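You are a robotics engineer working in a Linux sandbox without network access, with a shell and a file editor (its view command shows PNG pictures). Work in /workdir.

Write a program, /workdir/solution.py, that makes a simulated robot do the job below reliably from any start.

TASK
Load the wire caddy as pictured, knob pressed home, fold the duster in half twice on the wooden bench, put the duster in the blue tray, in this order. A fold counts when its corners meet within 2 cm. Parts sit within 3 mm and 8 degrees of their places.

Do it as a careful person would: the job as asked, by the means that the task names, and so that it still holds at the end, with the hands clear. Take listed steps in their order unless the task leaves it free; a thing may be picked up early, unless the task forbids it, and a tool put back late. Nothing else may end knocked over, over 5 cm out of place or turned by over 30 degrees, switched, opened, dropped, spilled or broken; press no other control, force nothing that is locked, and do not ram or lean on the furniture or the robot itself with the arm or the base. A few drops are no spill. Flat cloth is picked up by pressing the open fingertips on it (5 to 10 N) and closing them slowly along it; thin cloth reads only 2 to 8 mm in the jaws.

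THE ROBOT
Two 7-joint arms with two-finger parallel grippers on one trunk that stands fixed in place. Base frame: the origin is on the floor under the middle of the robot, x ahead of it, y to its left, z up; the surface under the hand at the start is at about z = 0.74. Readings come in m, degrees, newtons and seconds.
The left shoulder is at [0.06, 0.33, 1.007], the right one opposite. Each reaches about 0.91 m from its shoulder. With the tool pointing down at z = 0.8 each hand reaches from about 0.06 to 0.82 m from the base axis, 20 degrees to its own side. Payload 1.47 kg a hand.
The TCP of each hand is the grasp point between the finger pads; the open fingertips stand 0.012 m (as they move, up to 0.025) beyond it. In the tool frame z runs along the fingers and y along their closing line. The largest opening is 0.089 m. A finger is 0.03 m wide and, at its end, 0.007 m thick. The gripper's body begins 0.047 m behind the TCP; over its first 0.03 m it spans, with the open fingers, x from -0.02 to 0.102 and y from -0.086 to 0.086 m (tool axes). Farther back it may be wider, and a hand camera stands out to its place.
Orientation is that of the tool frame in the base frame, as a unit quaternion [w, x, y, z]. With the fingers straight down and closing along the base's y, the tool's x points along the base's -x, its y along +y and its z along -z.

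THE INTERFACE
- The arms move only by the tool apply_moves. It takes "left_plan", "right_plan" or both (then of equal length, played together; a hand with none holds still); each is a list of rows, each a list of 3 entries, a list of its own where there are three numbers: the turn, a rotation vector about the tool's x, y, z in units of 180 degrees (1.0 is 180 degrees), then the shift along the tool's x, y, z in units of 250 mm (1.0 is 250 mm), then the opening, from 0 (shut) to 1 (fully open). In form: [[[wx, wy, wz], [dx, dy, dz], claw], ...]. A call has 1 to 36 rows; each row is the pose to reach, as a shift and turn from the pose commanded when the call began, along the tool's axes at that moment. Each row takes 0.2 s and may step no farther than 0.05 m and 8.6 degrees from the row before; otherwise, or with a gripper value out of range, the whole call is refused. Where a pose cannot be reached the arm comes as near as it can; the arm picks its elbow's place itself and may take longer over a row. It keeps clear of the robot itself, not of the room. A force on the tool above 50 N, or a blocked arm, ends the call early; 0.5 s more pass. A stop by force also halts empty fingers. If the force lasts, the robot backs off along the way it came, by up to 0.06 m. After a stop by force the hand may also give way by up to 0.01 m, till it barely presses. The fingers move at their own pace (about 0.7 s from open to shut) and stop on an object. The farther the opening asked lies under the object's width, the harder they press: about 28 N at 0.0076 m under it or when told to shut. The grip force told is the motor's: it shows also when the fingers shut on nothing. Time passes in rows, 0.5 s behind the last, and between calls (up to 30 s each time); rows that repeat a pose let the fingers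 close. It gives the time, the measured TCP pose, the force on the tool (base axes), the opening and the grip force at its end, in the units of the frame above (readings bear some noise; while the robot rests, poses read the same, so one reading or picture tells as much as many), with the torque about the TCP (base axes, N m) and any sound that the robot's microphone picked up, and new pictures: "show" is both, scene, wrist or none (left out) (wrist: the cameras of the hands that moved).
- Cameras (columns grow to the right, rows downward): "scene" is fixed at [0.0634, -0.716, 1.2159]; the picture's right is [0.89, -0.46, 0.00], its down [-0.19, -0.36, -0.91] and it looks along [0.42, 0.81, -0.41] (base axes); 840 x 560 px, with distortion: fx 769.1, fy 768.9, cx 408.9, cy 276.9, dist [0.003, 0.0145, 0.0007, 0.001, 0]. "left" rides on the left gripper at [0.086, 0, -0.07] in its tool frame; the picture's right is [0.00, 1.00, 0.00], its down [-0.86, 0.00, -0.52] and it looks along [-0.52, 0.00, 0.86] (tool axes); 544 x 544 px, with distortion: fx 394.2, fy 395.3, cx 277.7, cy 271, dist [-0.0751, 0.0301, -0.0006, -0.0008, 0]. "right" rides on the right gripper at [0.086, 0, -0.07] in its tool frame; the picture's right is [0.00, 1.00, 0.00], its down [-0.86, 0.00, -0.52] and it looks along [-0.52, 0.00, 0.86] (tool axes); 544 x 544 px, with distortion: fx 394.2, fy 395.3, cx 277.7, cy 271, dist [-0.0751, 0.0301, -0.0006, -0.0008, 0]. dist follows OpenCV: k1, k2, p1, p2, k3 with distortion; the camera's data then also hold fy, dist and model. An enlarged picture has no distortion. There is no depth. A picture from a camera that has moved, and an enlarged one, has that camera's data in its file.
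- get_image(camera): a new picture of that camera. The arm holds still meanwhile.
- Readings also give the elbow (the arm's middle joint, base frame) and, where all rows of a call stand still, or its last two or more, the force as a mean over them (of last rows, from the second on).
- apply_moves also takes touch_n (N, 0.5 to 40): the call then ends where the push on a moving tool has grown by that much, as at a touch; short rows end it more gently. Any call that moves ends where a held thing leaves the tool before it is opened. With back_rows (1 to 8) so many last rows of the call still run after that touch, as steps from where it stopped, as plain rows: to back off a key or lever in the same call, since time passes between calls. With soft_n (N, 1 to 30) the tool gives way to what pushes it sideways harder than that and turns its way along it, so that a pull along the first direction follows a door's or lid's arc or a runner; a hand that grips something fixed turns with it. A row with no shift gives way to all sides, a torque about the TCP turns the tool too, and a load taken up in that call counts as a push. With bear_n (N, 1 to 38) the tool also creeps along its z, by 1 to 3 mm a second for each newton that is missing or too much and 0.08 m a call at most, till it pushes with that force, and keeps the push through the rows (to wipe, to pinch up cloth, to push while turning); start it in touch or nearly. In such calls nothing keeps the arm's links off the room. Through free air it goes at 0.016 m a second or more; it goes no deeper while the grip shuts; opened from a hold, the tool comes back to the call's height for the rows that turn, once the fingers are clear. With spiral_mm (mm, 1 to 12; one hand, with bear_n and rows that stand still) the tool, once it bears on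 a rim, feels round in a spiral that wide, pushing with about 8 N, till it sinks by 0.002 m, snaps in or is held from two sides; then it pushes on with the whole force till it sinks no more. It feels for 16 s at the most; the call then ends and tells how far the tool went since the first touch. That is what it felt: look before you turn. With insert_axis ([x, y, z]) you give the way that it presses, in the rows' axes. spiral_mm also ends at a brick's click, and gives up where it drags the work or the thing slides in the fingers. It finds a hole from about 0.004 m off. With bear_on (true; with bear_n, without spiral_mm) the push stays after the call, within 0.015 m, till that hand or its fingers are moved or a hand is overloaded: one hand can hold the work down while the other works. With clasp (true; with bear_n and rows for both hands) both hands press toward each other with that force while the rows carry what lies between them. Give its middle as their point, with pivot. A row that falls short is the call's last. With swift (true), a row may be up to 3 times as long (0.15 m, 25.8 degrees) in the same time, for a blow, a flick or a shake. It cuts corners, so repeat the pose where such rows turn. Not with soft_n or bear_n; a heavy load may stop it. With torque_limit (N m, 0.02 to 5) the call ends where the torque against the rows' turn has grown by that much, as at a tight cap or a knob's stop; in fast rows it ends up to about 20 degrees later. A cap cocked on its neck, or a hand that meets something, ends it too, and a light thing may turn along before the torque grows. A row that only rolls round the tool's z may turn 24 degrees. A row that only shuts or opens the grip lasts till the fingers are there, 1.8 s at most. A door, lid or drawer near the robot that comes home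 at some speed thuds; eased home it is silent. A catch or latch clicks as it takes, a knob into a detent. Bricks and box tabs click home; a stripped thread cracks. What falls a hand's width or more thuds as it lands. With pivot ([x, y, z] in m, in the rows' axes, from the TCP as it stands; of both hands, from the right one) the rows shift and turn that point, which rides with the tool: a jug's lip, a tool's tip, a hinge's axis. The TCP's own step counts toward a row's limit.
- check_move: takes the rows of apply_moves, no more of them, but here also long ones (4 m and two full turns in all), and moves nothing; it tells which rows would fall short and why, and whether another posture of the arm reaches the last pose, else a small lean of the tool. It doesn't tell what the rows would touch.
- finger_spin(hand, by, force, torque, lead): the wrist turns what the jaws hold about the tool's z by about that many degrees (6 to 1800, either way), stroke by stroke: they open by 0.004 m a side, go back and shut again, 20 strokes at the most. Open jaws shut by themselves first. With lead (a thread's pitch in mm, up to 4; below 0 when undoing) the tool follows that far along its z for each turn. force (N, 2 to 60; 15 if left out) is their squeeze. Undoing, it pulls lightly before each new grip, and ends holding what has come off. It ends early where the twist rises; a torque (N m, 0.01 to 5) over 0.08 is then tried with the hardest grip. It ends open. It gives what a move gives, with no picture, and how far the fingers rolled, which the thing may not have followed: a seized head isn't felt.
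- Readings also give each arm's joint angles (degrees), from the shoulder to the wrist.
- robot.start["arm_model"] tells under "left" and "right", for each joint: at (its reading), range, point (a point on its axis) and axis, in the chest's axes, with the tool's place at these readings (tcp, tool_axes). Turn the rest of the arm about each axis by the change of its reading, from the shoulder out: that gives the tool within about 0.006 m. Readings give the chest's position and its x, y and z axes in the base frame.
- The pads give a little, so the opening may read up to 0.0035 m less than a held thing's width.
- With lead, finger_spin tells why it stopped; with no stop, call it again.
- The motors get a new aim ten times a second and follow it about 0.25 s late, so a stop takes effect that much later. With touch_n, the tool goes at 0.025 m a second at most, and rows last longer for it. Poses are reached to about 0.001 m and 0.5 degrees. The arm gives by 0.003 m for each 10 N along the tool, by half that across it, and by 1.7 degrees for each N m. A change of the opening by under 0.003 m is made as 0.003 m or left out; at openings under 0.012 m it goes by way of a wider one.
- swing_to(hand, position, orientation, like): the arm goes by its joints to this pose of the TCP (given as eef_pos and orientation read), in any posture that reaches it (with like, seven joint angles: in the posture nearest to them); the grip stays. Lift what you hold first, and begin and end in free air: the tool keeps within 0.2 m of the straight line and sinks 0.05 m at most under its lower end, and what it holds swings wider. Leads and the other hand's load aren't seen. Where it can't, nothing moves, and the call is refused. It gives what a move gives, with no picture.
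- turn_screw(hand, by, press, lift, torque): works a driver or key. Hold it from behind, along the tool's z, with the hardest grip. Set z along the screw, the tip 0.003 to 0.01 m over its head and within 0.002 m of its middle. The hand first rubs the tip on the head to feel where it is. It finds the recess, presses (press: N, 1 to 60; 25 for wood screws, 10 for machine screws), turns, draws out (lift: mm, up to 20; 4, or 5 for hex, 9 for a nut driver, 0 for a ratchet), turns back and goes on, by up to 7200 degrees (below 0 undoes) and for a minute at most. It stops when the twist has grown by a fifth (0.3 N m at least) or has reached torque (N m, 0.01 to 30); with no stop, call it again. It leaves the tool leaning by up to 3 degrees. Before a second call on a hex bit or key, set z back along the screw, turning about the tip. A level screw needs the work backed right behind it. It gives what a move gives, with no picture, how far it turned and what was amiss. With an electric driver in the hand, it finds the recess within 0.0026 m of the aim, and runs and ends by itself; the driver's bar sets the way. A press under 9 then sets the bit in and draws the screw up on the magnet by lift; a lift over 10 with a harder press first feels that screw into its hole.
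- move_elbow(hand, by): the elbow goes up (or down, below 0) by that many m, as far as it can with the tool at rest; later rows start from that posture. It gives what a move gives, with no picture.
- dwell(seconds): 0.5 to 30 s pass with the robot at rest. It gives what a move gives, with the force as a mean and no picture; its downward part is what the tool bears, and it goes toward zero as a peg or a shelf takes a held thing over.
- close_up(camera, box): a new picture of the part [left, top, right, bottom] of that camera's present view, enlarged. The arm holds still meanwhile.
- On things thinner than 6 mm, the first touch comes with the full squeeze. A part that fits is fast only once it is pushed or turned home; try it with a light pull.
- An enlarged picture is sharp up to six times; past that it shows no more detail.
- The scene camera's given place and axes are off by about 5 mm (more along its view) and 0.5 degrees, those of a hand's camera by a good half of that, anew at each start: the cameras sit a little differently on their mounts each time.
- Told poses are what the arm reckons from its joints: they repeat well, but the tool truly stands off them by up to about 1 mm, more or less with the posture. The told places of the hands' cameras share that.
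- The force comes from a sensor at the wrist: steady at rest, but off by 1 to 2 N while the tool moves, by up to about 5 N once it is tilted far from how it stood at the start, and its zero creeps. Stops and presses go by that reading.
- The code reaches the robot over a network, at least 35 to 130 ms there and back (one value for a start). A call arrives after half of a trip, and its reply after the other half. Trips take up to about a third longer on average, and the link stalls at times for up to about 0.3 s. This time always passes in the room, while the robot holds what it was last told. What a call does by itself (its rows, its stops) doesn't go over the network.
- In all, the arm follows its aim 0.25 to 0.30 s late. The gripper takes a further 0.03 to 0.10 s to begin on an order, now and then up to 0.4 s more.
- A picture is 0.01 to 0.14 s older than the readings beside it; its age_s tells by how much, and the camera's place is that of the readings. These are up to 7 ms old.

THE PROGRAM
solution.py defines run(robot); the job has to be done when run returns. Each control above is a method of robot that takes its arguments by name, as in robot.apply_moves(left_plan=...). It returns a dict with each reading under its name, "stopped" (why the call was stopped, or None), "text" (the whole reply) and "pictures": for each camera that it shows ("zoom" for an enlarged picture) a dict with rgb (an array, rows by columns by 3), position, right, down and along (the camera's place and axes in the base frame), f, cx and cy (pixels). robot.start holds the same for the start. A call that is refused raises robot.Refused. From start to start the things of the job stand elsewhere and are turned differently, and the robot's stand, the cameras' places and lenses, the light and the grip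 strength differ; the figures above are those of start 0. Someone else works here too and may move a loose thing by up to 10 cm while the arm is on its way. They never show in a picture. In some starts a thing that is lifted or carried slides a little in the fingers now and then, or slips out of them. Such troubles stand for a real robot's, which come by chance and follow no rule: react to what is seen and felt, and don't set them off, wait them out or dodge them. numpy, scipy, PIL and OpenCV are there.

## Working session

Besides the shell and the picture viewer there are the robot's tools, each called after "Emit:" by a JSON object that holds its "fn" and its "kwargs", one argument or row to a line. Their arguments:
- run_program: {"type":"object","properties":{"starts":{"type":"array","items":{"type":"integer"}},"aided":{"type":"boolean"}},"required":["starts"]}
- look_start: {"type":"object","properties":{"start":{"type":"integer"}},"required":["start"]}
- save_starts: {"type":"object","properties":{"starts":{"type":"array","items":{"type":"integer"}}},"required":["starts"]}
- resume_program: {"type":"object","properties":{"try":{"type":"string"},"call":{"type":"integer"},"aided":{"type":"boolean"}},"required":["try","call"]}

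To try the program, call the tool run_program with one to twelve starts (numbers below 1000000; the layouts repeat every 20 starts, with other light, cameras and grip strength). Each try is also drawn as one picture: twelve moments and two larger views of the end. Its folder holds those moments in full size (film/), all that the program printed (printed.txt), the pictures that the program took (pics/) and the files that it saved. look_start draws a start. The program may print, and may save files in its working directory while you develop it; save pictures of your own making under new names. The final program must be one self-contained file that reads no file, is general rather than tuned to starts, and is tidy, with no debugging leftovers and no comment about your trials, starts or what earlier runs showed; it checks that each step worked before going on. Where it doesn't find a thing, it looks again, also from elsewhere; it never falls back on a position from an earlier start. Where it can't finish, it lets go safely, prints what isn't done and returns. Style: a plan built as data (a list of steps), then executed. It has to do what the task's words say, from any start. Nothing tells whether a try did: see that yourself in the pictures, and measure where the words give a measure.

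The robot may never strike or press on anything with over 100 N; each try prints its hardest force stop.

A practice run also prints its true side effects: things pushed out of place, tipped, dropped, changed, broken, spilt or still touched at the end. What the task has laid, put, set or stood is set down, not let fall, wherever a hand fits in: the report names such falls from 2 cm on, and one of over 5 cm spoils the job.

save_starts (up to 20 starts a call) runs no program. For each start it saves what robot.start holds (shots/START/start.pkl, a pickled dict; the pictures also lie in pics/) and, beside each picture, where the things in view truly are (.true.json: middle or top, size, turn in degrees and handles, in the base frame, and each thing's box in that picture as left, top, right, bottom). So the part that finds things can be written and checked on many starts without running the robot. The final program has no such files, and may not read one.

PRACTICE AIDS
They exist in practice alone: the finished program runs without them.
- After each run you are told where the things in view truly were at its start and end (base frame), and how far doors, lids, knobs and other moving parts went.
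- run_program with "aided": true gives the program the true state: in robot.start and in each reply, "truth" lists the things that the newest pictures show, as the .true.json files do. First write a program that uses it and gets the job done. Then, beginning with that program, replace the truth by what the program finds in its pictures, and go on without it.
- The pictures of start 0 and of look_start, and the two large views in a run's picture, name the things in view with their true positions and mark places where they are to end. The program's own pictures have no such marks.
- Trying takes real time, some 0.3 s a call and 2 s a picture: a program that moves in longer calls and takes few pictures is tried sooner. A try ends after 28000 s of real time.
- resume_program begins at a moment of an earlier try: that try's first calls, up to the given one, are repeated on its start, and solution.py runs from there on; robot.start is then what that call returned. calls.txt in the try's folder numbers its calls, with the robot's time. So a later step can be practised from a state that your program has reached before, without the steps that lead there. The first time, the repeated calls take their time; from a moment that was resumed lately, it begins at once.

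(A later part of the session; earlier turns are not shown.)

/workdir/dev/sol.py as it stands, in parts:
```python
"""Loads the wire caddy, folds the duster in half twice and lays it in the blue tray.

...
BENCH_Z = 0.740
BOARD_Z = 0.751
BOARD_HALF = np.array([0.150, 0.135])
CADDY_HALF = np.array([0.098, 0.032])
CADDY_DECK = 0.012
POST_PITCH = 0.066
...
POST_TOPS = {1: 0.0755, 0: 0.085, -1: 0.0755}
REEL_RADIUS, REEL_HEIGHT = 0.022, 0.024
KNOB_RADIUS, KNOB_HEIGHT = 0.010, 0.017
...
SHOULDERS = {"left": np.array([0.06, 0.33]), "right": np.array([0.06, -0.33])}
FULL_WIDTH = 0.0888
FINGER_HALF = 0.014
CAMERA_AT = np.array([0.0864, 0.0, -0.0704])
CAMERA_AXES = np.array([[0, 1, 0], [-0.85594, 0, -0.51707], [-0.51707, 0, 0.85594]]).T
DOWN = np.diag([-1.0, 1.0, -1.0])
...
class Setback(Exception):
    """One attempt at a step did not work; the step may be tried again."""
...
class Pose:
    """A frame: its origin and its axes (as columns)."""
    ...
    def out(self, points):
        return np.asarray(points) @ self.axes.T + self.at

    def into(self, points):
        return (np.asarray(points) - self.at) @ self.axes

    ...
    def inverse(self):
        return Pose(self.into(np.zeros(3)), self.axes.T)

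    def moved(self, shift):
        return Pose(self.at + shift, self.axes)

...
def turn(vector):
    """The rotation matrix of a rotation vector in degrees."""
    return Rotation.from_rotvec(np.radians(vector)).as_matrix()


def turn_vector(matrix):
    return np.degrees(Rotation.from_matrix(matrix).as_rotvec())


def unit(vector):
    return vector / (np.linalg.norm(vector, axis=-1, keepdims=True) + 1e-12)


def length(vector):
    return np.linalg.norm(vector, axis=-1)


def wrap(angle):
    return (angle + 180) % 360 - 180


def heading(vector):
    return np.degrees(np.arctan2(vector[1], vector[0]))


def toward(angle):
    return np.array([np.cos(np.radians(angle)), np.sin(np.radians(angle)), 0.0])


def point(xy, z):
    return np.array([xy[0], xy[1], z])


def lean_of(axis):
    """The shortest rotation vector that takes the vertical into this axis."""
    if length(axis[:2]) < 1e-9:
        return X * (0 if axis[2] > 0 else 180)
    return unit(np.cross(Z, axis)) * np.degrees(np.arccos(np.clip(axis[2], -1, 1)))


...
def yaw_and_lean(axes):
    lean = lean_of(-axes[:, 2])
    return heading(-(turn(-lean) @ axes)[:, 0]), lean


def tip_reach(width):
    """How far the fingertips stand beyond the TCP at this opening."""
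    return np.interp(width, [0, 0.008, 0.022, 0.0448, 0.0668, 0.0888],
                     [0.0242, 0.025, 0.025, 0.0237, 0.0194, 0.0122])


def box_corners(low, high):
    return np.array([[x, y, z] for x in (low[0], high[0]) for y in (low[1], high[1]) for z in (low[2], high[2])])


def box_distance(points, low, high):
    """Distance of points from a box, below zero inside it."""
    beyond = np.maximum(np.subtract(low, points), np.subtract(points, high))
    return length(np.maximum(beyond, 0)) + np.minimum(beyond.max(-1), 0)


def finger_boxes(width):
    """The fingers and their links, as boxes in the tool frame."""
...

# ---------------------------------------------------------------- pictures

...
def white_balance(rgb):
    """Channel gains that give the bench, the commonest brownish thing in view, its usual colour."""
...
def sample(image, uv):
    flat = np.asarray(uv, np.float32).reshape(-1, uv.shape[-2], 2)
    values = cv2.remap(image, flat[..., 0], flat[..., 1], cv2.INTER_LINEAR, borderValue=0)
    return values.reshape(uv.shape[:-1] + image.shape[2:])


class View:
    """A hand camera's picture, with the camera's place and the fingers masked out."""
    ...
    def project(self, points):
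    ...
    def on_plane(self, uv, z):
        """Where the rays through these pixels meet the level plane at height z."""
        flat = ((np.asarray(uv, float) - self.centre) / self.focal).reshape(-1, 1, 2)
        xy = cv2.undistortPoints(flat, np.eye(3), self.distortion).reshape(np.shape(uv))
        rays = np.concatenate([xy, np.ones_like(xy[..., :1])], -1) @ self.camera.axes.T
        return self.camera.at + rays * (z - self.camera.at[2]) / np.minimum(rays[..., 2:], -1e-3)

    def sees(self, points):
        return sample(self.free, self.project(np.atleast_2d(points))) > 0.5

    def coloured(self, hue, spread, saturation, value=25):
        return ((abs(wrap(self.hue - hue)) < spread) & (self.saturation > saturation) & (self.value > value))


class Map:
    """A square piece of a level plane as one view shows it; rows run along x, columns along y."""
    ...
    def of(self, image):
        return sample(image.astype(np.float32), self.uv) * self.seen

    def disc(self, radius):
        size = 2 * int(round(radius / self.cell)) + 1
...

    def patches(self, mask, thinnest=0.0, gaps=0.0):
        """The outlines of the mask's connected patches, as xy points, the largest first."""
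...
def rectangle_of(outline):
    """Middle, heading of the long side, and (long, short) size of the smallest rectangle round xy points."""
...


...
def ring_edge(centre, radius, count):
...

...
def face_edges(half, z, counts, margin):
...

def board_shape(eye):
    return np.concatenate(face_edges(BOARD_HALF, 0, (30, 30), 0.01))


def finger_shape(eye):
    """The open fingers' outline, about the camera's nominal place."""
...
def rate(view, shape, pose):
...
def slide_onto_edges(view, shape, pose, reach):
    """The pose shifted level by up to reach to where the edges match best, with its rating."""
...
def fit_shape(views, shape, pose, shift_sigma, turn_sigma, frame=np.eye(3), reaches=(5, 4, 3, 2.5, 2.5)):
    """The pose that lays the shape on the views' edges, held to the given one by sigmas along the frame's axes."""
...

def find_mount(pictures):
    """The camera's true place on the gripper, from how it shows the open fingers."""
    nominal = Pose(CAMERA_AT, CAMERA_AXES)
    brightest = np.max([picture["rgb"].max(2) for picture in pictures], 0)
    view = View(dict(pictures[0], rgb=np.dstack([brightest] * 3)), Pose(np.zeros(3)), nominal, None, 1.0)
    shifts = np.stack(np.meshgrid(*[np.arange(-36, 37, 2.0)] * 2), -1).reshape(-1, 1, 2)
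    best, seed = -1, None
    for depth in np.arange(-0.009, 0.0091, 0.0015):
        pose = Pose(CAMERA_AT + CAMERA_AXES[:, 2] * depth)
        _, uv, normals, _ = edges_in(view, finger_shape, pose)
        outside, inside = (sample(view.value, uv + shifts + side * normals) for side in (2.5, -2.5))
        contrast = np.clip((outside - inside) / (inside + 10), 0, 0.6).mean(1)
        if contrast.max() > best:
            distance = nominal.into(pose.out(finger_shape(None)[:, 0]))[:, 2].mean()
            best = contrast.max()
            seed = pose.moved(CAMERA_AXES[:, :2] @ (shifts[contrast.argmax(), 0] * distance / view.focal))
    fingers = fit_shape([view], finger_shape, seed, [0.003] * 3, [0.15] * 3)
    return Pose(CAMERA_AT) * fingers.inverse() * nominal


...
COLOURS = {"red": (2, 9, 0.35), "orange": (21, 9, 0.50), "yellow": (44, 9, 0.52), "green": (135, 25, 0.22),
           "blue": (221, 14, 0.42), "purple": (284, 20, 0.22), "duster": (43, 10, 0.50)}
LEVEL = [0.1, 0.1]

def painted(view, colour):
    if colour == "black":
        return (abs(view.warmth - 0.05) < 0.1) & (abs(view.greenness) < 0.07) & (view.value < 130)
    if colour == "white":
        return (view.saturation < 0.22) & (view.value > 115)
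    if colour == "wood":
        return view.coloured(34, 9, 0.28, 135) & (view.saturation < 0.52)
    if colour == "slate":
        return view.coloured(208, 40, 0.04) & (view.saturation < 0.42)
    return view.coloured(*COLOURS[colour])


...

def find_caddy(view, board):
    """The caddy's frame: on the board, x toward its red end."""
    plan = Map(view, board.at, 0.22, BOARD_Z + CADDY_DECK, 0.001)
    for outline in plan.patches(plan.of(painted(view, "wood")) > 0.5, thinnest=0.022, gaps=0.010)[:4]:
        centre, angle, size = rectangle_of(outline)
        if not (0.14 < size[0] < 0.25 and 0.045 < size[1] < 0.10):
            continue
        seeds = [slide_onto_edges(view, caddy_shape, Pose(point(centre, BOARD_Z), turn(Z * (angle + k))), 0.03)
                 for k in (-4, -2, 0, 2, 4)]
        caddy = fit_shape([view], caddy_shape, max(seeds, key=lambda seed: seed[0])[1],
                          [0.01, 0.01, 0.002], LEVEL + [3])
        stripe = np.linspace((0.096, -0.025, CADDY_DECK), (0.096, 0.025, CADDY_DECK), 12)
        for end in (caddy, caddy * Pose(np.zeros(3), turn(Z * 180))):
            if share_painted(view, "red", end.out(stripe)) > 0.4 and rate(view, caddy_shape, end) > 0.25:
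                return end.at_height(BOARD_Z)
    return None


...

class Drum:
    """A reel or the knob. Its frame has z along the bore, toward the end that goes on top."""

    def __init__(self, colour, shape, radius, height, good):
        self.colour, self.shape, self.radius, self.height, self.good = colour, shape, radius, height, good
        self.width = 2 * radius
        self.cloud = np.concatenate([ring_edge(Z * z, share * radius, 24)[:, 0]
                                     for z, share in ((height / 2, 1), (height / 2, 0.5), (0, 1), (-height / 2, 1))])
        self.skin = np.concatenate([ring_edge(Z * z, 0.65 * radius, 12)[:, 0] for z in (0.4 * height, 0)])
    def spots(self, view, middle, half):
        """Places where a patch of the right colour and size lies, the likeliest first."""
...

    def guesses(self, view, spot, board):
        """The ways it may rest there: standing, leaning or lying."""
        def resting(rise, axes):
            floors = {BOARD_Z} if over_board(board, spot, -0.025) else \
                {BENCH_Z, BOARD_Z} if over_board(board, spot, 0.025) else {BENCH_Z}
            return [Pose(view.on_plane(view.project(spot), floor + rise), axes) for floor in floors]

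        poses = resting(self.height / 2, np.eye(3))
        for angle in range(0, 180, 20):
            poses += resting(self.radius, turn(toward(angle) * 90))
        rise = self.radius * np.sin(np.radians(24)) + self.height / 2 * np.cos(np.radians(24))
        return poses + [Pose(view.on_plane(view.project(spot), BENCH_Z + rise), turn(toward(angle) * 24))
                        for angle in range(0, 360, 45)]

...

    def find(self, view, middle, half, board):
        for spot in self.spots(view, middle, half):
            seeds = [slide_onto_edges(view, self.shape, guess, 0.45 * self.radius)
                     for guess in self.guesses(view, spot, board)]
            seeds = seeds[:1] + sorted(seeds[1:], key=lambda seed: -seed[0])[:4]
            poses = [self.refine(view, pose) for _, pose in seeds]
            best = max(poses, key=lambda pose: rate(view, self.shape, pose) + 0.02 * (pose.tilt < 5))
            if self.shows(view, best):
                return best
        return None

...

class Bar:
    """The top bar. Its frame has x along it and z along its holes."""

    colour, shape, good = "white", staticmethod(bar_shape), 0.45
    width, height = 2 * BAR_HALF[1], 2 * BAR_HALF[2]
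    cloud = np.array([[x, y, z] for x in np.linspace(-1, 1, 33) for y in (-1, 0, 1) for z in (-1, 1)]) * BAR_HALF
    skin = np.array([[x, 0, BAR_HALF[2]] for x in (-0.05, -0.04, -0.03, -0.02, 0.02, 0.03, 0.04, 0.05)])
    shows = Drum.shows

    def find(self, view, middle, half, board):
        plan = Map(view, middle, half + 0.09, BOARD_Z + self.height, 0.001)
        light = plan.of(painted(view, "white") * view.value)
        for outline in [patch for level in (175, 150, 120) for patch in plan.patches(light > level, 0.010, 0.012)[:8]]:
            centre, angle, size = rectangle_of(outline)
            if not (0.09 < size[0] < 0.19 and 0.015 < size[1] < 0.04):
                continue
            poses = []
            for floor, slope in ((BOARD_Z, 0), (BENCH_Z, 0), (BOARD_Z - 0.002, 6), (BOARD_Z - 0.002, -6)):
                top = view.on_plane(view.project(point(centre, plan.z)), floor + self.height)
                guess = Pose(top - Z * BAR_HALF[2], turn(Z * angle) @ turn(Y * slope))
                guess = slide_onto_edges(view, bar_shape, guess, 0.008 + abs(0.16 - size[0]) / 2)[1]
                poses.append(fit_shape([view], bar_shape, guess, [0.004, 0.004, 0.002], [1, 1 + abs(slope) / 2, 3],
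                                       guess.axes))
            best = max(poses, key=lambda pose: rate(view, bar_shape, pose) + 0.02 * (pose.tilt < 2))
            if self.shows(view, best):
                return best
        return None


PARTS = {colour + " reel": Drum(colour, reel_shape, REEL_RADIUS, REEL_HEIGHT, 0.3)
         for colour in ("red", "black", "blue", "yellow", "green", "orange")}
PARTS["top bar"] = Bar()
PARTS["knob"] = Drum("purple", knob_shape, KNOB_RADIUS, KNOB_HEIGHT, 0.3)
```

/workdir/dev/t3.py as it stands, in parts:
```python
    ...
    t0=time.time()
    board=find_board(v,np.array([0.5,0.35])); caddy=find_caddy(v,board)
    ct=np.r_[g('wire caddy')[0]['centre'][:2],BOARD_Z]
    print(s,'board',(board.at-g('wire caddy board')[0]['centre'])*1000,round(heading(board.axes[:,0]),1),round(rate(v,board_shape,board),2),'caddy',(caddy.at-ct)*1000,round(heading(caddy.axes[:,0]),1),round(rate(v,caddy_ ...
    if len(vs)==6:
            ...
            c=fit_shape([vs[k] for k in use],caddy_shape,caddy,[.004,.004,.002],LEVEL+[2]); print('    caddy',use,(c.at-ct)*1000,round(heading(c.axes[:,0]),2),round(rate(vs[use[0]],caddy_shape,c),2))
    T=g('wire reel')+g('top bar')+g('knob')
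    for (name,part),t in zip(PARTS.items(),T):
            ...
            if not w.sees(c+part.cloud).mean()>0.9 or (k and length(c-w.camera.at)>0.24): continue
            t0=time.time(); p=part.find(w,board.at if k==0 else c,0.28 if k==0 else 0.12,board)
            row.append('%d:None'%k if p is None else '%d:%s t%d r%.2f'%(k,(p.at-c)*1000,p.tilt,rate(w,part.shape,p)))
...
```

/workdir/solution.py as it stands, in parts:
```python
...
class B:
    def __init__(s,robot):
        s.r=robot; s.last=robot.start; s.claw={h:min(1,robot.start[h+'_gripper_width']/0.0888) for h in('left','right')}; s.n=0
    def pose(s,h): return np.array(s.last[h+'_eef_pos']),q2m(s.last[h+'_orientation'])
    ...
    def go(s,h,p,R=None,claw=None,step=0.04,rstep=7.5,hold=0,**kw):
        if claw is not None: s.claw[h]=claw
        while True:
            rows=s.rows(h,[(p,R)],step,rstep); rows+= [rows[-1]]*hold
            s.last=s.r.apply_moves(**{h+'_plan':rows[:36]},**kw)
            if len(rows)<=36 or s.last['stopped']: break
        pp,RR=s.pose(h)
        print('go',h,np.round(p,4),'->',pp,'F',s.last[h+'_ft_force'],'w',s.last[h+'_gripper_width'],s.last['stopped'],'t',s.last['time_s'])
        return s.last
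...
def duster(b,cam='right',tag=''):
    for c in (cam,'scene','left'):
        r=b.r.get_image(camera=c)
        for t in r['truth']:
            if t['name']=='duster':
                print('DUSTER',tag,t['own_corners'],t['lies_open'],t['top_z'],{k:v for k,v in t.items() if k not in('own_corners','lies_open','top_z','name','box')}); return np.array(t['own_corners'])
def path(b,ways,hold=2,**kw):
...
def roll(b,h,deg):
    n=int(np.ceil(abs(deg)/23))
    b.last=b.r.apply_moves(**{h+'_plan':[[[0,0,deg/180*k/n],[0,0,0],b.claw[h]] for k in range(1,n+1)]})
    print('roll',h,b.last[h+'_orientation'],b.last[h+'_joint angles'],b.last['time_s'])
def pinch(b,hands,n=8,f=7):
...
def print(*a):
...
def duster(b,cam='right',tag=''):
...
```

View /workdir/tmp/a.png

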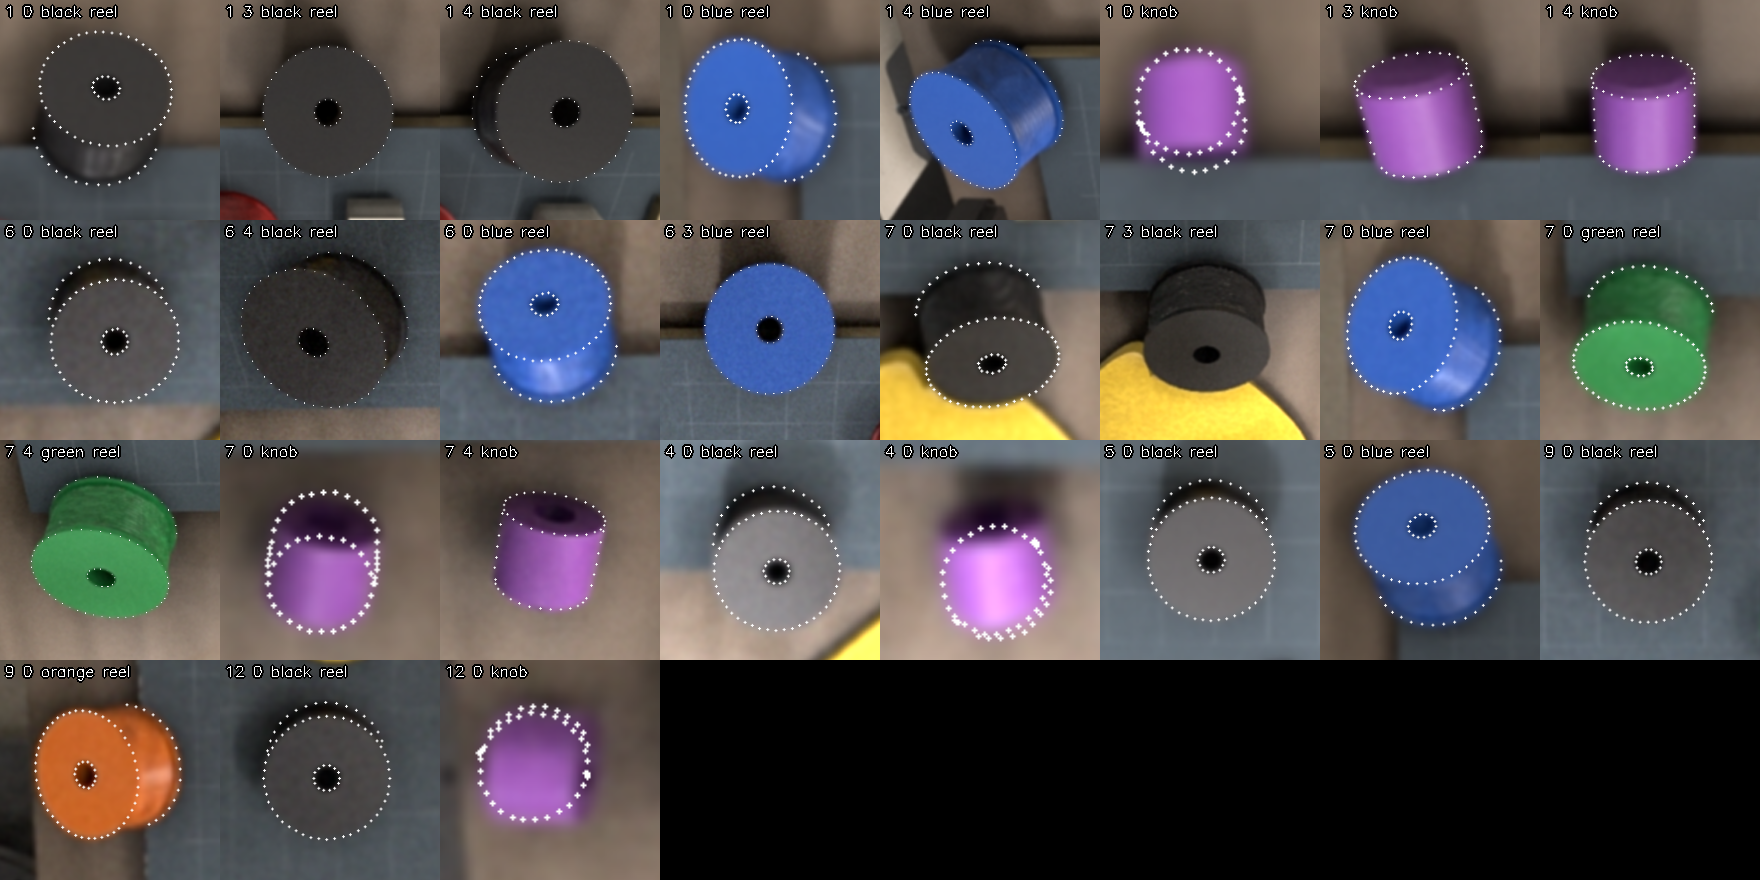

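```bash
cd /workdir/dev && df -h /workdir | tail -1 && python3 - <<'EOF'
s=open('src/10_geometry.py').read()
s=s.replace("BOARD_HALF = np.array([0.150, 0.135])","BOARD_HALF = np.array([0.135, 0.150])\nBOARD_FROM_CADDY = np.array([0.0, 0.105, 0.0])")
open('src/10_geometry.py','w').write(s)
s=open('src/20_view.py').read()
s=s.replace('''def board_shape(eye):
    return np.concatenate(face_edges(BOARD_HALF, 0, (30, 30), 0.01))


''','')
open('src/20_view.py','w').write(s)
s=open('src/30_find.py').read()
a=s.index('def painted'); b=s.index('class Drum')
s=s[:a]+'''def painted(view, colour, loosely=False):
    if colour == "black" and loosely:
        return (view.saturation < 0.35) & (view.value < 135)
    if colour == "black":
        neutral = (abs(view.warmth - 0.05) < 0.1) & (abs(view.greenness) < 0.07) & (view.value < 130)
        return neutral | (view.value < 48) & (view.saturation < 0.35) & (view.warmth > -0.1)
    if colour == "white":
        return (view.saturation < 0.24) & (view.value > 105)
    if colour == "wood":
        return view.coloured(34, 9, 0.28, 135) & (view.saturation < 0.52)
    return view.coloured(*COLOURS[colour])


def share_painted(view, colour, points):
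    """The share of those of the points in sight that show this colour."""
    points = points[view.sees(points)]
    return sample(np.float32(painted(view, colour, True)), view.project(points)).mean() if len(points) else 0.0


def find_caddy(view, middle):
    """The caddy's frame: on the board, x toward its red end."""
    plan = Map(view, middle, 0.4, BOARD_Z + CADDY_DECK, 0.0015)
    for outline in plan.patches(plan.of(painted(view, "wood")) > 0.5, thinnest=0.022, gaps=0.010)[:5]:
        centre, angle, size = rectangle_of(outline)
        if not (0.15 < size[0] < 0.25 and 0.045 < size[1] < 0.10):
            continue
        seeds = [slide_onto_edges(view, caddy_shape, Pose(point(centre, BOARD_Z), turn(Z * (angle + k))), 0.03)
                 for k in (-4, -2, 0, 2, 4)]
        caddy = fit_shape([view], caddy_shape, max(seeds, key=lambda seed: seed[0])[1],
                          [0.01, 0.01, 0.002], LEVEL + [3])
        stripe = np.linspace((0.0955, -0.025, CADDY_DECK), (0.0955, 0.025, CADDY_DECK), 12)
        for end in (caddy, caddy * Pose(np.zeros(3), turn(Z * 180))):
            if share_painted(view, "red", end.out(stripe)) > 0.4 and rate(view, caddy_shape, end) > 0.45:
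                return end.at_height(BOARD_Z)
    return None


class Jig:
    """The board with the caddy in its brackets."""

    def __init__(self, caddy):
        self.caddy = caddy
        self.board = caddy * Pose(BOARD_FROM_CADDY)
        self.posts = np.concatenate([self.on_post(post, np.arange(top, CADDY_DECK, -0.005))
                                     for post, top in POST_TOPS.items()])

    def on_post(self, post, height):
        return self.caddy.out(X * post * POST_PITCH + np.multiply.outer(height, Z))

    def floor(self, at, margin=0.0):
        """The height of what lies under these points."""
        def over(frame, half):
            return np.all(abs(frame.into(at)[..., :2]) < half + margin, -1)

        return np.select([over(self.caddy, CADDY_HALF), over(self.board, BOARD_HALF)],
                         [BOARD_Z + CADDY_DECK, BOARD_Z], BENCH_Z)

    def unrest(self, points):
        """How far a thing with these surface points floats over the floor or sinks into it."""
        sunk = (self.floor(points, -0.003) - points[:, 2]).max()
        afloat = (points[:, 2] - self.floor(points, 0.003)).min()
        return max(sunk, afloat, 0.0)


'''+s[b:]
a=s.index('    def guesses'); b=s.index('class Bar')
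s=s[:a]+'''    def guesses(self, view, spot, jig):
        """The ways it may rest there: standing, on a post, lying or leaning."""
        def at_height(z, axes):
            return Pose(view.on_plane(view.project(spot), z), axes)

        floors = {float(jig.floor(spot, margin)) for margin in (-0.025, 0, 0.025)}
        poses = [at_height(floor + self.height / 2, np.eye(3)) for floor in floors]
        if max(floors) > BOARD_Z:
            poses += [at_height(max(floors) + level * REEL_HEIGHT + self.height / 2, np.eye(3)) for level in (1, 2)]
        rise = self.radius * np.sin(np.radians(24)) + self.height / 2 * np.cos(np.radians(24))
        others = [at_height(min(floors) + rise, turn(toward(angle) * 24)) for angle in range(0, 360, 45)]
        others += [at_height(floor + self.radius, turn(toward(angle) * 90))
                   for angle in range(0, 360, 20) for floor in floors if angle < 180 or self.shape is knob_shape]
        return poses, others

    def refine(self, view, guess):
        lean = 1.5 if guess.tilt < 1 else 8
        return fit_shape([view], self.shape, guess, [0.004, 0.004, 0.0012], [lean, lean, 8])

    def find(self, view, middle, half, jig):
        def merit(pose):
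            return (rate(view, self.shape, pose) + 0.02 * (pose.tilt < 5)
                    - min(0.1, 30 * max(0, jig.unrest(pose.out(self.cloud)) - 0.0015)))

        for spot in self.spots(view, middle, half):
            standing, others = ([slide_onto_edges(view, self.shape, guess, 0.45 * self.radius) for guess in guesses]
                                for guesses in self.guesses(view, spot, jig))
            seeds = standing + sorted(others, key=lambda seed: -seed[0])[:5]
            best = max((self.refine(view, pose) for _, pose in seeds), key=merit)
            if self.shows(view, best):
                return self.top_up(view, best)
        return None

    def top_up(self, view, pose):
        """The same pose with z toward the end that goes on top: for the knob, the end without a hole."""
        flipped = pose * Pose(np.zeros(3), turn(X * 180))
        if self.shape is not knob_shape:
            return pose if pose.tilt < 90 else flipped
        facing, away = (pose, flipped) if pose.into(view.camera.at)[2] > 0 else (flipped, pose)
        middle, rim = (np.median(sample(view.value, view.project(facing.out(
            ring_edge(Z * self.height / 2, radius, 12)[:, 0])))) for radius in (0.002, 0.0065))
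        return away if middle < 0.75 * rim else facing

    def shows(self, view, pose):
        return rate(view, self.shape, pose) > self.good and share_painted(view, self.colour, pose.out(self.skin)) > 0.55


'''+s[b:]
s=s.replace("def find(self, view, middle, half, board):","def find(self, view, middle, half, jig):")
s=s.replace("REEL_HEIGHT, 0.3)","REEL_HEIGHT, 0.42)").replace("KNOB_HEIGHT, 0.3)","KNOB_HEIGHT, 0.35)")
open('src/30_find.py','w').write(s)
EOF
cat > src/40_rig.py <<'EOF'
# ---------------------------------------------------------------- the arms

ROW_STEP, ROW_TURN, CALL_ROWS = 0.045, 8.0, 36
POSTURES = {"left": [0, -20, 0, 118, 0, 82, 90], "right": [0, -20, 0, 118, 0, 82, 0]}
PARKED = {"left": Pose([0.33, 0.47, 1.02], tool_axes(-150)), "right": Pose([0.33, -0.47, 1.02], tool_axes(-190))}


def wrist_yaw(side, pose):
    """The pose's yaw, counted so that the wrist's stop does not lie between any two yaws."""
    middle = heading(pose.at[:2] - SHOULDERS[side]) - 180
    return middle + wrap(yaw_and_lean(pose.axes)[0] - middle)


def wrist_free(side, pose):
    return abs(wrist_yaw(side, pose) - heading(pose.at[:2] - SHOULDERS[side]) + 180) < 152


def between(side, start, end, share):
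    leans = [yaw_and_lean(pose.axes)[1] for pose in (start, end)]
    yaws = [wrist_yaw(side, pose) for pose in (start, end)]
    return Pose(start.at + share * (end.at - start.at),
                tool_axes(yaws[0] + share * (yaws[1] - yaws[0]), leans[0] + share * (leans[1] - leans[0])))


def rows_needed(side, start, end, step):
    swept = np.hypot(wrist_yaw(side, end) - wrist_yaw(side, start),
                     length(yaw_and_lean(end.axes)[1] - yaw_and_lean(start.axes)[1]))
    count = max(1, int(np.ceil(max(length(end.at - start.at) / step, swept / ROW_TURN))))
    while True:
        axes = [between(side, start, end, k / count).axes for k in range(count + 1)]
        if all(length(turn_vector(a.T @ b)) < ROW_TURN + 0.3 for a, b in zip(axes, axes[1:])):
            return count
        count += 1


def camera_over(target, distance, yaw, slant=0.0):
    """The tool pose from which the hand's camera looks at the target, slanted from the vertical."""
    axes = turn(Z * yaw) @ turn(Y * (31.2 - slant)) @ DOWN
    return Pose(np.array(target) - axes @ (CAMERA_AXES[:, 2] * distance + CAMERA_AT), axes)


class Rig:
    """The two arms and their cameras, commanded by poses in the base frame."""

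    def __init__(self, robot):
        self.robot, self.state = robot, robot.start
        self.opening = {side: FULL_WIDTH for side in SHOULDERS}
        self.mounts, self.gains = {}, {}

    def pose(self, side):
        w, x, y, z = self.state[side + "_orientation"]
        return Pose(self.state[side + "_eef_pos"], Rotation.from_quat([x, y, z, w]).as_matrix())

    def width(self, side):
        return self.state[side + "_gripper_width"]

    def force(self, side):
        return np.array(self.state[side + "_ft_force"])

    def row(self, side, pose, opening):
        shift = self.pose(side).inverse() * pose
        return [(turn_vector(shift.axes) / 180).tolist(), (shift.at / 0.25).tolist(),
                float(np.clip(opening / FULL_WIDTH, 0, 1))]

    def rows_through(self, ways, step):
        """Each hand's poses row by row, and for each row the number of the waypoint it leads to."""
        tracks, leads = {side: [self.pose(side)] for side in ways}, []
        for index, goals in enumerate(zip(*ways.values())):
            count = max(rows_needed(side, tracks[side][-1], goal, step) for side, goal in zip(ways, goals))
            for side, goal in zip(ways, goals):
                start = tracks[side][-1]
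                tracks[side] += [between(side, start, goal, k / count) for k in range(1, count + 1)]
            leads += [index] * count
        return {side: track[1:] for side, track in tracks.items()}, leads

    def play(self, ways, step=ROW_STEP, **options):
        """Moves the hands together through their waypoints. True if nothing stopped them."""
        for _ in range(6):
            tracks, leads = self.rows_through(ways, step)
            plans = {side + "_plan": [self.row(side, pose, self.opening[side]) for pose in track[:CALL_ROWS]]
                     for side, track in tracks.items()}
            self.state = self.robot.apply_moves(**plans, **options)
            if self.state["stopped"] or len(leads) <= CALL_ROWS:
                break
            ways = {side: way[leads[CALL_ROWS]:] for side, way in ways.items()}
        return not self.state["stopped"]

    def move(self, side, *way, **options):
        return self.play({side: way}, **options)

    def is_at(self, side, goal, within=0.004):
        pose = self.pose(side)
        return length(pose.at - goal.at) < within and length(turn_vector(pose.axes.T @ goal.axes)) < within * 750

    def way_over(self, side, goal, height):
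        """Waypoints that go up to the height, across, and down to the goal."""
        here = self.pose(side)
        return ([here.at_height(height)] * bool(here.at[2] < height - 0.002)
                + [goal.at_height(height)] * bool(goal.at[2] < height - 0.002) + [goal])

    def travel(self, side, goal, height, within=0.004):
        if not self.move(side, *self.way_over(side, goal, height)):
            raise Setback(f"the {side} hand was stopped on its way ({self.state['stopped']})")
        if not self.is_at(side, goal, within):
            self.move(side, goal)
            if not self.is_at(side, goal, within):
                raise Setback(f"the {side} hand does not reach {np.round(goal.at, 2)}")

    def reaches(self, side, *way):
        track = self.rows_through({side: way}, 0.2)[0][side]
        rows = [self.row(side, pose, self.opening[side]) for pose in track[::-1][::1 + len(track) // CALL_ROWS][::-1]]
        return "fall short" not in self.robot.check_move(**{side + "_plan": rows})["text"]

    def swing(self, side, goal):
        """Brings the arm to the goal in its usual posture."""
        x, y, z, w = Rotation.from_matrix(goal.axes).as_quat().tolist()
        try:
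            self.state = self.robot.swing_to(hand=side, position=goal.at.tolist(), orientation=[w, x, y, z],
                                             like=POSTURES[side])
        except self.robot.Refused:
            self.move(side, goal)

    def fingers(self, openings, **options):
        """Runs the fingers of hands that stand still through lists of openings."""
        plans = {side + "_plan": [self.row(side, self.pose(side), width) for width in widths]
                 for side, widths in openings.items()}
        self.opening.update({side: widths[-1] for side, widths in openings.items()})
        self.state = self.robot.apply_moves(**plans, **options)

    def picture(self, side):
        return self.robot.get_image(camera=side)["pictures"][side]

    def calibrate(self, side):
        """Learns the camera's mount and colour cast; the hand is open and looks at the bench."""
        picture = self.picture(side)
        self.mounts[side] = find_mount([picture, self.robot.start["pictures"][side]])
        self.gains[side] = white_balance(picture["rgb"])

    def look(self, side, holding=False):
        picture = self.picture(side)
        told = np.array([picture["right"], picture["down"], picture["along"]]).T
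        tool = Pose(self.pose(side).at, Rotation.from_matrix(told @ CAMERA_AXES.T).as_matrix())
        return View(picture, tool, self.mounts[side], None if holding else self.width(side), self.gains[side])


EOF
cat > src/50_caddy.py <<'EOF'
# ---------------------------------------------------------------- loading the caddy

LOADER = "left"
TRAVEL_Z = 0.890
FINGER_ROOM = 0.014
HOVER = 0.055
PRESS_HOME = 34
BENCH_LOOKOUTS = [(0.51, 0.37), (0.55, 0.15), (0.50, 0.58), (0.62, 0.37)]


def hand_boxes(width):
    """The fingers, the gripper's body and the wrist behind it, as boxes in the tool frame."""
    span = 0.042 + width / 2
    return finger_boxes(width) + [((-0.02, -span, -0.077), (0.102, span, -0.047)),
                                  ((-0.05, -0.075, -0.25), (0.115, 0.075, -0.077))]


def along_fingers(pose, distance):
    return pose.moved(pose.axes[:, 2] * distance)


class Loader:
    """Puts the parts on the caddy with one hand."""

    def __init__(self, rig):
        self.rig, self.jig = rig, None
        self.places = {}
        self.loaded = set()
        self.cloth = np.zeros((0, 3))

    # ---- looking

    def look_from_above(self, xy, distance=0.42, yaw=-90):
        self.rig.opening[LOADER] = FULL_WIDTH
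        self.rig.move(LOADER, *self.rig.way_over(LOADER, camera_over(point(xy, BOARD_Z), distance, yaw, 8), TRAVEL_Z))
        return self.rig.look(LOADER)

    def find_jig(self):
        for xy in BENCH_LOOKOUTS:
            view = self.look_from_above(xy, 0.48)
            caddy = find_caddy(view, xy)
            if caddy is not None:
                self.jig = Jig(caddy)
                self.survey(self.look_from_above(self.jig.board.at - X * 0.02))
                self.measure_caddy()
                return
        raise Setback("the caddy is not in sight")

    def post_axes(self):
        """The hand's axes at the posts: it closes across the caddy, its camera toward +y."""
        angle = heading(self.jig.caddy.axes[:, 0])
        return tool_axes(-90 + wrap(2 * (angle + 90)) / 2)

    def measure_caddy(self):
        """Fits the caddy from close by, in the posture in which the hand will load it."""
        self.rig.travel(LOADER, Pose(self.jig.on_post(0, POST_TOPS[0] + 0.035), self.post_axes()), TRAVEL_Z)
        view = self.rig.look(LOADER)
        seed = slide_onto_edges(view, caddy_shape, self.jig.caddy, 0.006)[1]
        caddy = fit_shape([view], caddy_shape, seed, [0.004, 0.004, 0.0015], LEVEL + [1.5])
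        if rate(view, caddy_shape, caddy) < 0.4:
            raise Setback("the caddy is not where it was seen")
        self.jig = Jig(caddy)

    def survey(self, view):
        """Notes where the view shows the loose parts and the duster."""
        for name, part in PARTS.items():
            pose = None if name in self.loaded else part.find(view, self.jig.board.at, 0.36, self.jig)
            if pose is not None:
                self.places[name] = pose
        plan = Map(view, self.jig.board.at, 0.36, BENCH_Z + 0.012, 0.004)
        self.cloth = plan.points[cv2.morphologyEx(np.uint8(plan.of(painted(view, "duster")) > 0.5),
                                                  cv2.MORPH_OPEN, plan.disc(0.004)) > 0]
        for name, pose in self.places.items():
            self.cloth = self.cloth[length(self.cloth - pose.at) > 0.036 * (name == "yellow reel")]

    def locate(self, name):
        """Where the part is, looking over the board and round it if that is not known."""
        for offset, yaw in (((-0.02, 0), -90), ((-0.02, -0.17), -90), ((-0.02, 0.17), -90), ((0.08, 0), -180)):
            if name in self.places:
                break
            self.survey(self.look_from_above(self.jig.board.at[:2] + offset, yaw=yaw))
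        if name not in self.places:
            raise Setback(f"the {name} is not in sight")
        return self.places[name]

    # ---- choosing grips

    def obstacles(self, but):
        """Points on everything that stands up from the bench, and on the space of the leaflet behind the caddy."""
        back = self.jig.caddy.at[0] + 0.075
        leaflet = [[back + 0.36 * z, self.jig.caddy.at[1] - y, BENCH_Z + z]
                   for y in np.arange(0, 0.4, 0.02) for z in np.arange(0, 0.27, 0.02)]
        parts = [pose.out(PARTS[name].cloud) for name, pose in self.places.items() if name != but]
        return np.concatenate([self.jig.posts, self.cloth, leaflet] + parts)

    def clearance(self, hand, width, obstacles):
        """The least room round the hand, or how far it would go into something."""
        boxes = hand_boxes(width)
        near = hand.into(obstacles[length(obstacles - hand.at) < 0.26])
        room = min(box_distance(near, low, high).min(initial=1) for low, high in boxes)
        tip, gap = tip_reach(width - FINGER_ROOM), width / 2
        low_points = [[x, s * y, tip] for x in (-FINGER_HALF, 0, FINGER_HALF) for s in (1, -1)
                      for y in (gap - FINGER_ROOM / 2, gap + 0.009)]
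        low_points = hand.out(np.concatenate([low_points] + [box_corners(*box) for box in boxes[4:]]))
        above = (low_points[:, 2] - self.jig.floor(low_points, 0.0015)).min()
        return room if above > 0.001 else min(room, above - 0.002)

    def grips(self, name, pose):
        """Hand poses that could take the part, each with a cost."""
        part = PARTS[name]
        reach = tip_reach(part.width)
        if pose.tilt > 50:
            yaw = heading(-pose.axes[:, 2]) if pose.tilt < 150 else -90
            ends = (yaw,) if name == "knob" else (yaw, yaw + 180)
            below = part.radius if pose.tilt < 150 else part.height / 2
            for axes in (turn(Z * end) @ turn(Y * -dip) @ DOWN for end in ends for dip in (15, 0)):
                for depth in (0.55 * below, 0.3 * below):
                    for offset in (0.004, 0, 0.008, -0.004, -0.008):
                        yield (Pose(pose.at + axes @ [offset, 0, depth - reach], axes),
                               0.3 * abs(offset - 0.004) - 0.6 * depth - 0.004 * abs(axes[2, 0]))
            return
        lean = lean_of(pose.axes[:, 2]) * (pose.tilt > 4)
        yaws = heading(pose.axes[:, 0]) + np.array([0, 180]) if name == "top bar" else range(-90, -450, -15)
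        for axes in (tool_axes(yaw, lean) for yaw in yaws):
            for lift in (0.0035, 0.006, 0.009):
                for offset in (0, 0.0035, -0.0035, 0.007, -0.007):
                    hand = Pose(pose.at + axes @ [offset, 0, part.height / 2 - lift - reach], axes)
                    yield hand, 0.4 * abs(offset) + 0.6 * lift + abs(wrist_yaw(LOADER, hand) + 90) * 1e-5

    def best_grip(self, name, pose):
        obstacles, width = self.obstacles(name), PARTS[name].width + FINGER_ROOM
        grips = [grip for grip in self.grips(name, pose) if wrist_free(LOADER, grip[0])] or self.grips(name, pose)
        best, best_merit = None, -np.inf
        for hand, cost in sorted(grips, key=lambda grip: grip[1]):
            if 0.006 - cost > best_merit:
                room = self.clearance(hand, width, obstacles)
                merit = min(room, 0.006) + 3 * min(room, 0) - cost
                if merit > best_merit:
                    best, best_merit = hand, merit
        return best

    # ---- taking and putting down

    def take(self, name):
        """Grips the part and lifts it. Gives its pose in the tool frame."""
        part, rig = PARTS[name], self.rig
        rig.opening[LOADER] = FULL_WIDTH
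        grip = self.best_grip(name, self.locate(name))
        for _ in range(4):
            hover = along_fingers(grip, -HOVER)
            close = rig.is_at(LOADER, hover, 0.03)
            rig.travel(LOADER, hover, 0 if close else TRAVEL_Z)
            pose = part.find(rig.look(LOADER), self.places.pop(name).at, 0.13, self.jig)
            if pose is None:
                raise Setback(f"the {name} is no longer where it was")
            self.places[name] = pose
            grip = self.best_grip(name, pose)
            if rig.is_at(LOADER, along_fingers(grip, -HOVER), 0.021):
                break
        rig.opening[LOADER] = part.width + FINGER_ROOM
        rig.move(LOADER, along_fingers(grip, -0.8 * HOVER), along_fingers(grip, -part.height - 0.008), step=0.015)
        rig.move(LOADER, grip, step=0.005, touch_n=5)
        del self.places[name]
        if not rig.is_at(LOADER, grip, 0.005):
            raise Setback(f"the fingers met something beside the {name}")
        rig.fingers({LOADER: [part.width + 0.006, part.width, part.width - 0.006] + [part.width - 0.011] * 2})
        if not self.holds(name):
            raise Setback(f"the fingers did not close on the {name}")
        held = rig.pose(LOADER).inverse() * pose
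        rig.move(LOADER, rig.pose(LOADER).moved(Z * 0.015), rig.pose(LOADER).at_height(TRAVEL_Z), step=0.02)
        return Pose(held.at * [1, 0, 1], held.axes)

    def holds(self, name):
        return -0.0065 < self.rig.width(LOADER) - PARTS[name].width < 0.0025

    def measure_hold(self, name, held):
        """Where the part now sits between the fingers."""
        part = PARTS[name]
        if not self.holds(name):
            raise Setback(f"the {name} slipped out of the fingers")
        view = self.rig.look(LOADER, holding=True)
        shifts = np.arange(-0.012, 0.0121, 0.001)
        seeds = [view.tool * Pose(held.at + [x, 0, z], turn(Y * angle) @ held.axes)
                 for angle in (0, -7, 7, -15, 15) for x in shifts for z in shifts[::2]]
        seeds = sorted(seeds, key=lambda seed: -rate(view, part.shape, seed))[:4] + [view.tool * held]
        poses = [fit_shape([view], part.shape, seed, [0.003, 0.0006, 0.003], [1.5, 5, 1.5], view.tool.axes,
                           (8, 6, 4, 3, 3)) for seed in seeds]
        best = max(poses, key=lambda pose: rate(view, part.shape, pose))
        if not part.shows(view, best):
            raise Setback(f"the {name} does not show between the fingers")
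        return view.tool.inverse() * best

    def hand_for(self, name, held, at, axes):
        """The hand pose, nearest to these axes, that brings the held part upright to a point."""
        axes = turn(-lean_of(axes @ held.axes[:, 2])) @ axes
        if name == "top bar":
            skew = heading(axes @ held.axes[:, 0]) - heading(self.jig.caddy.axes[:, 0])
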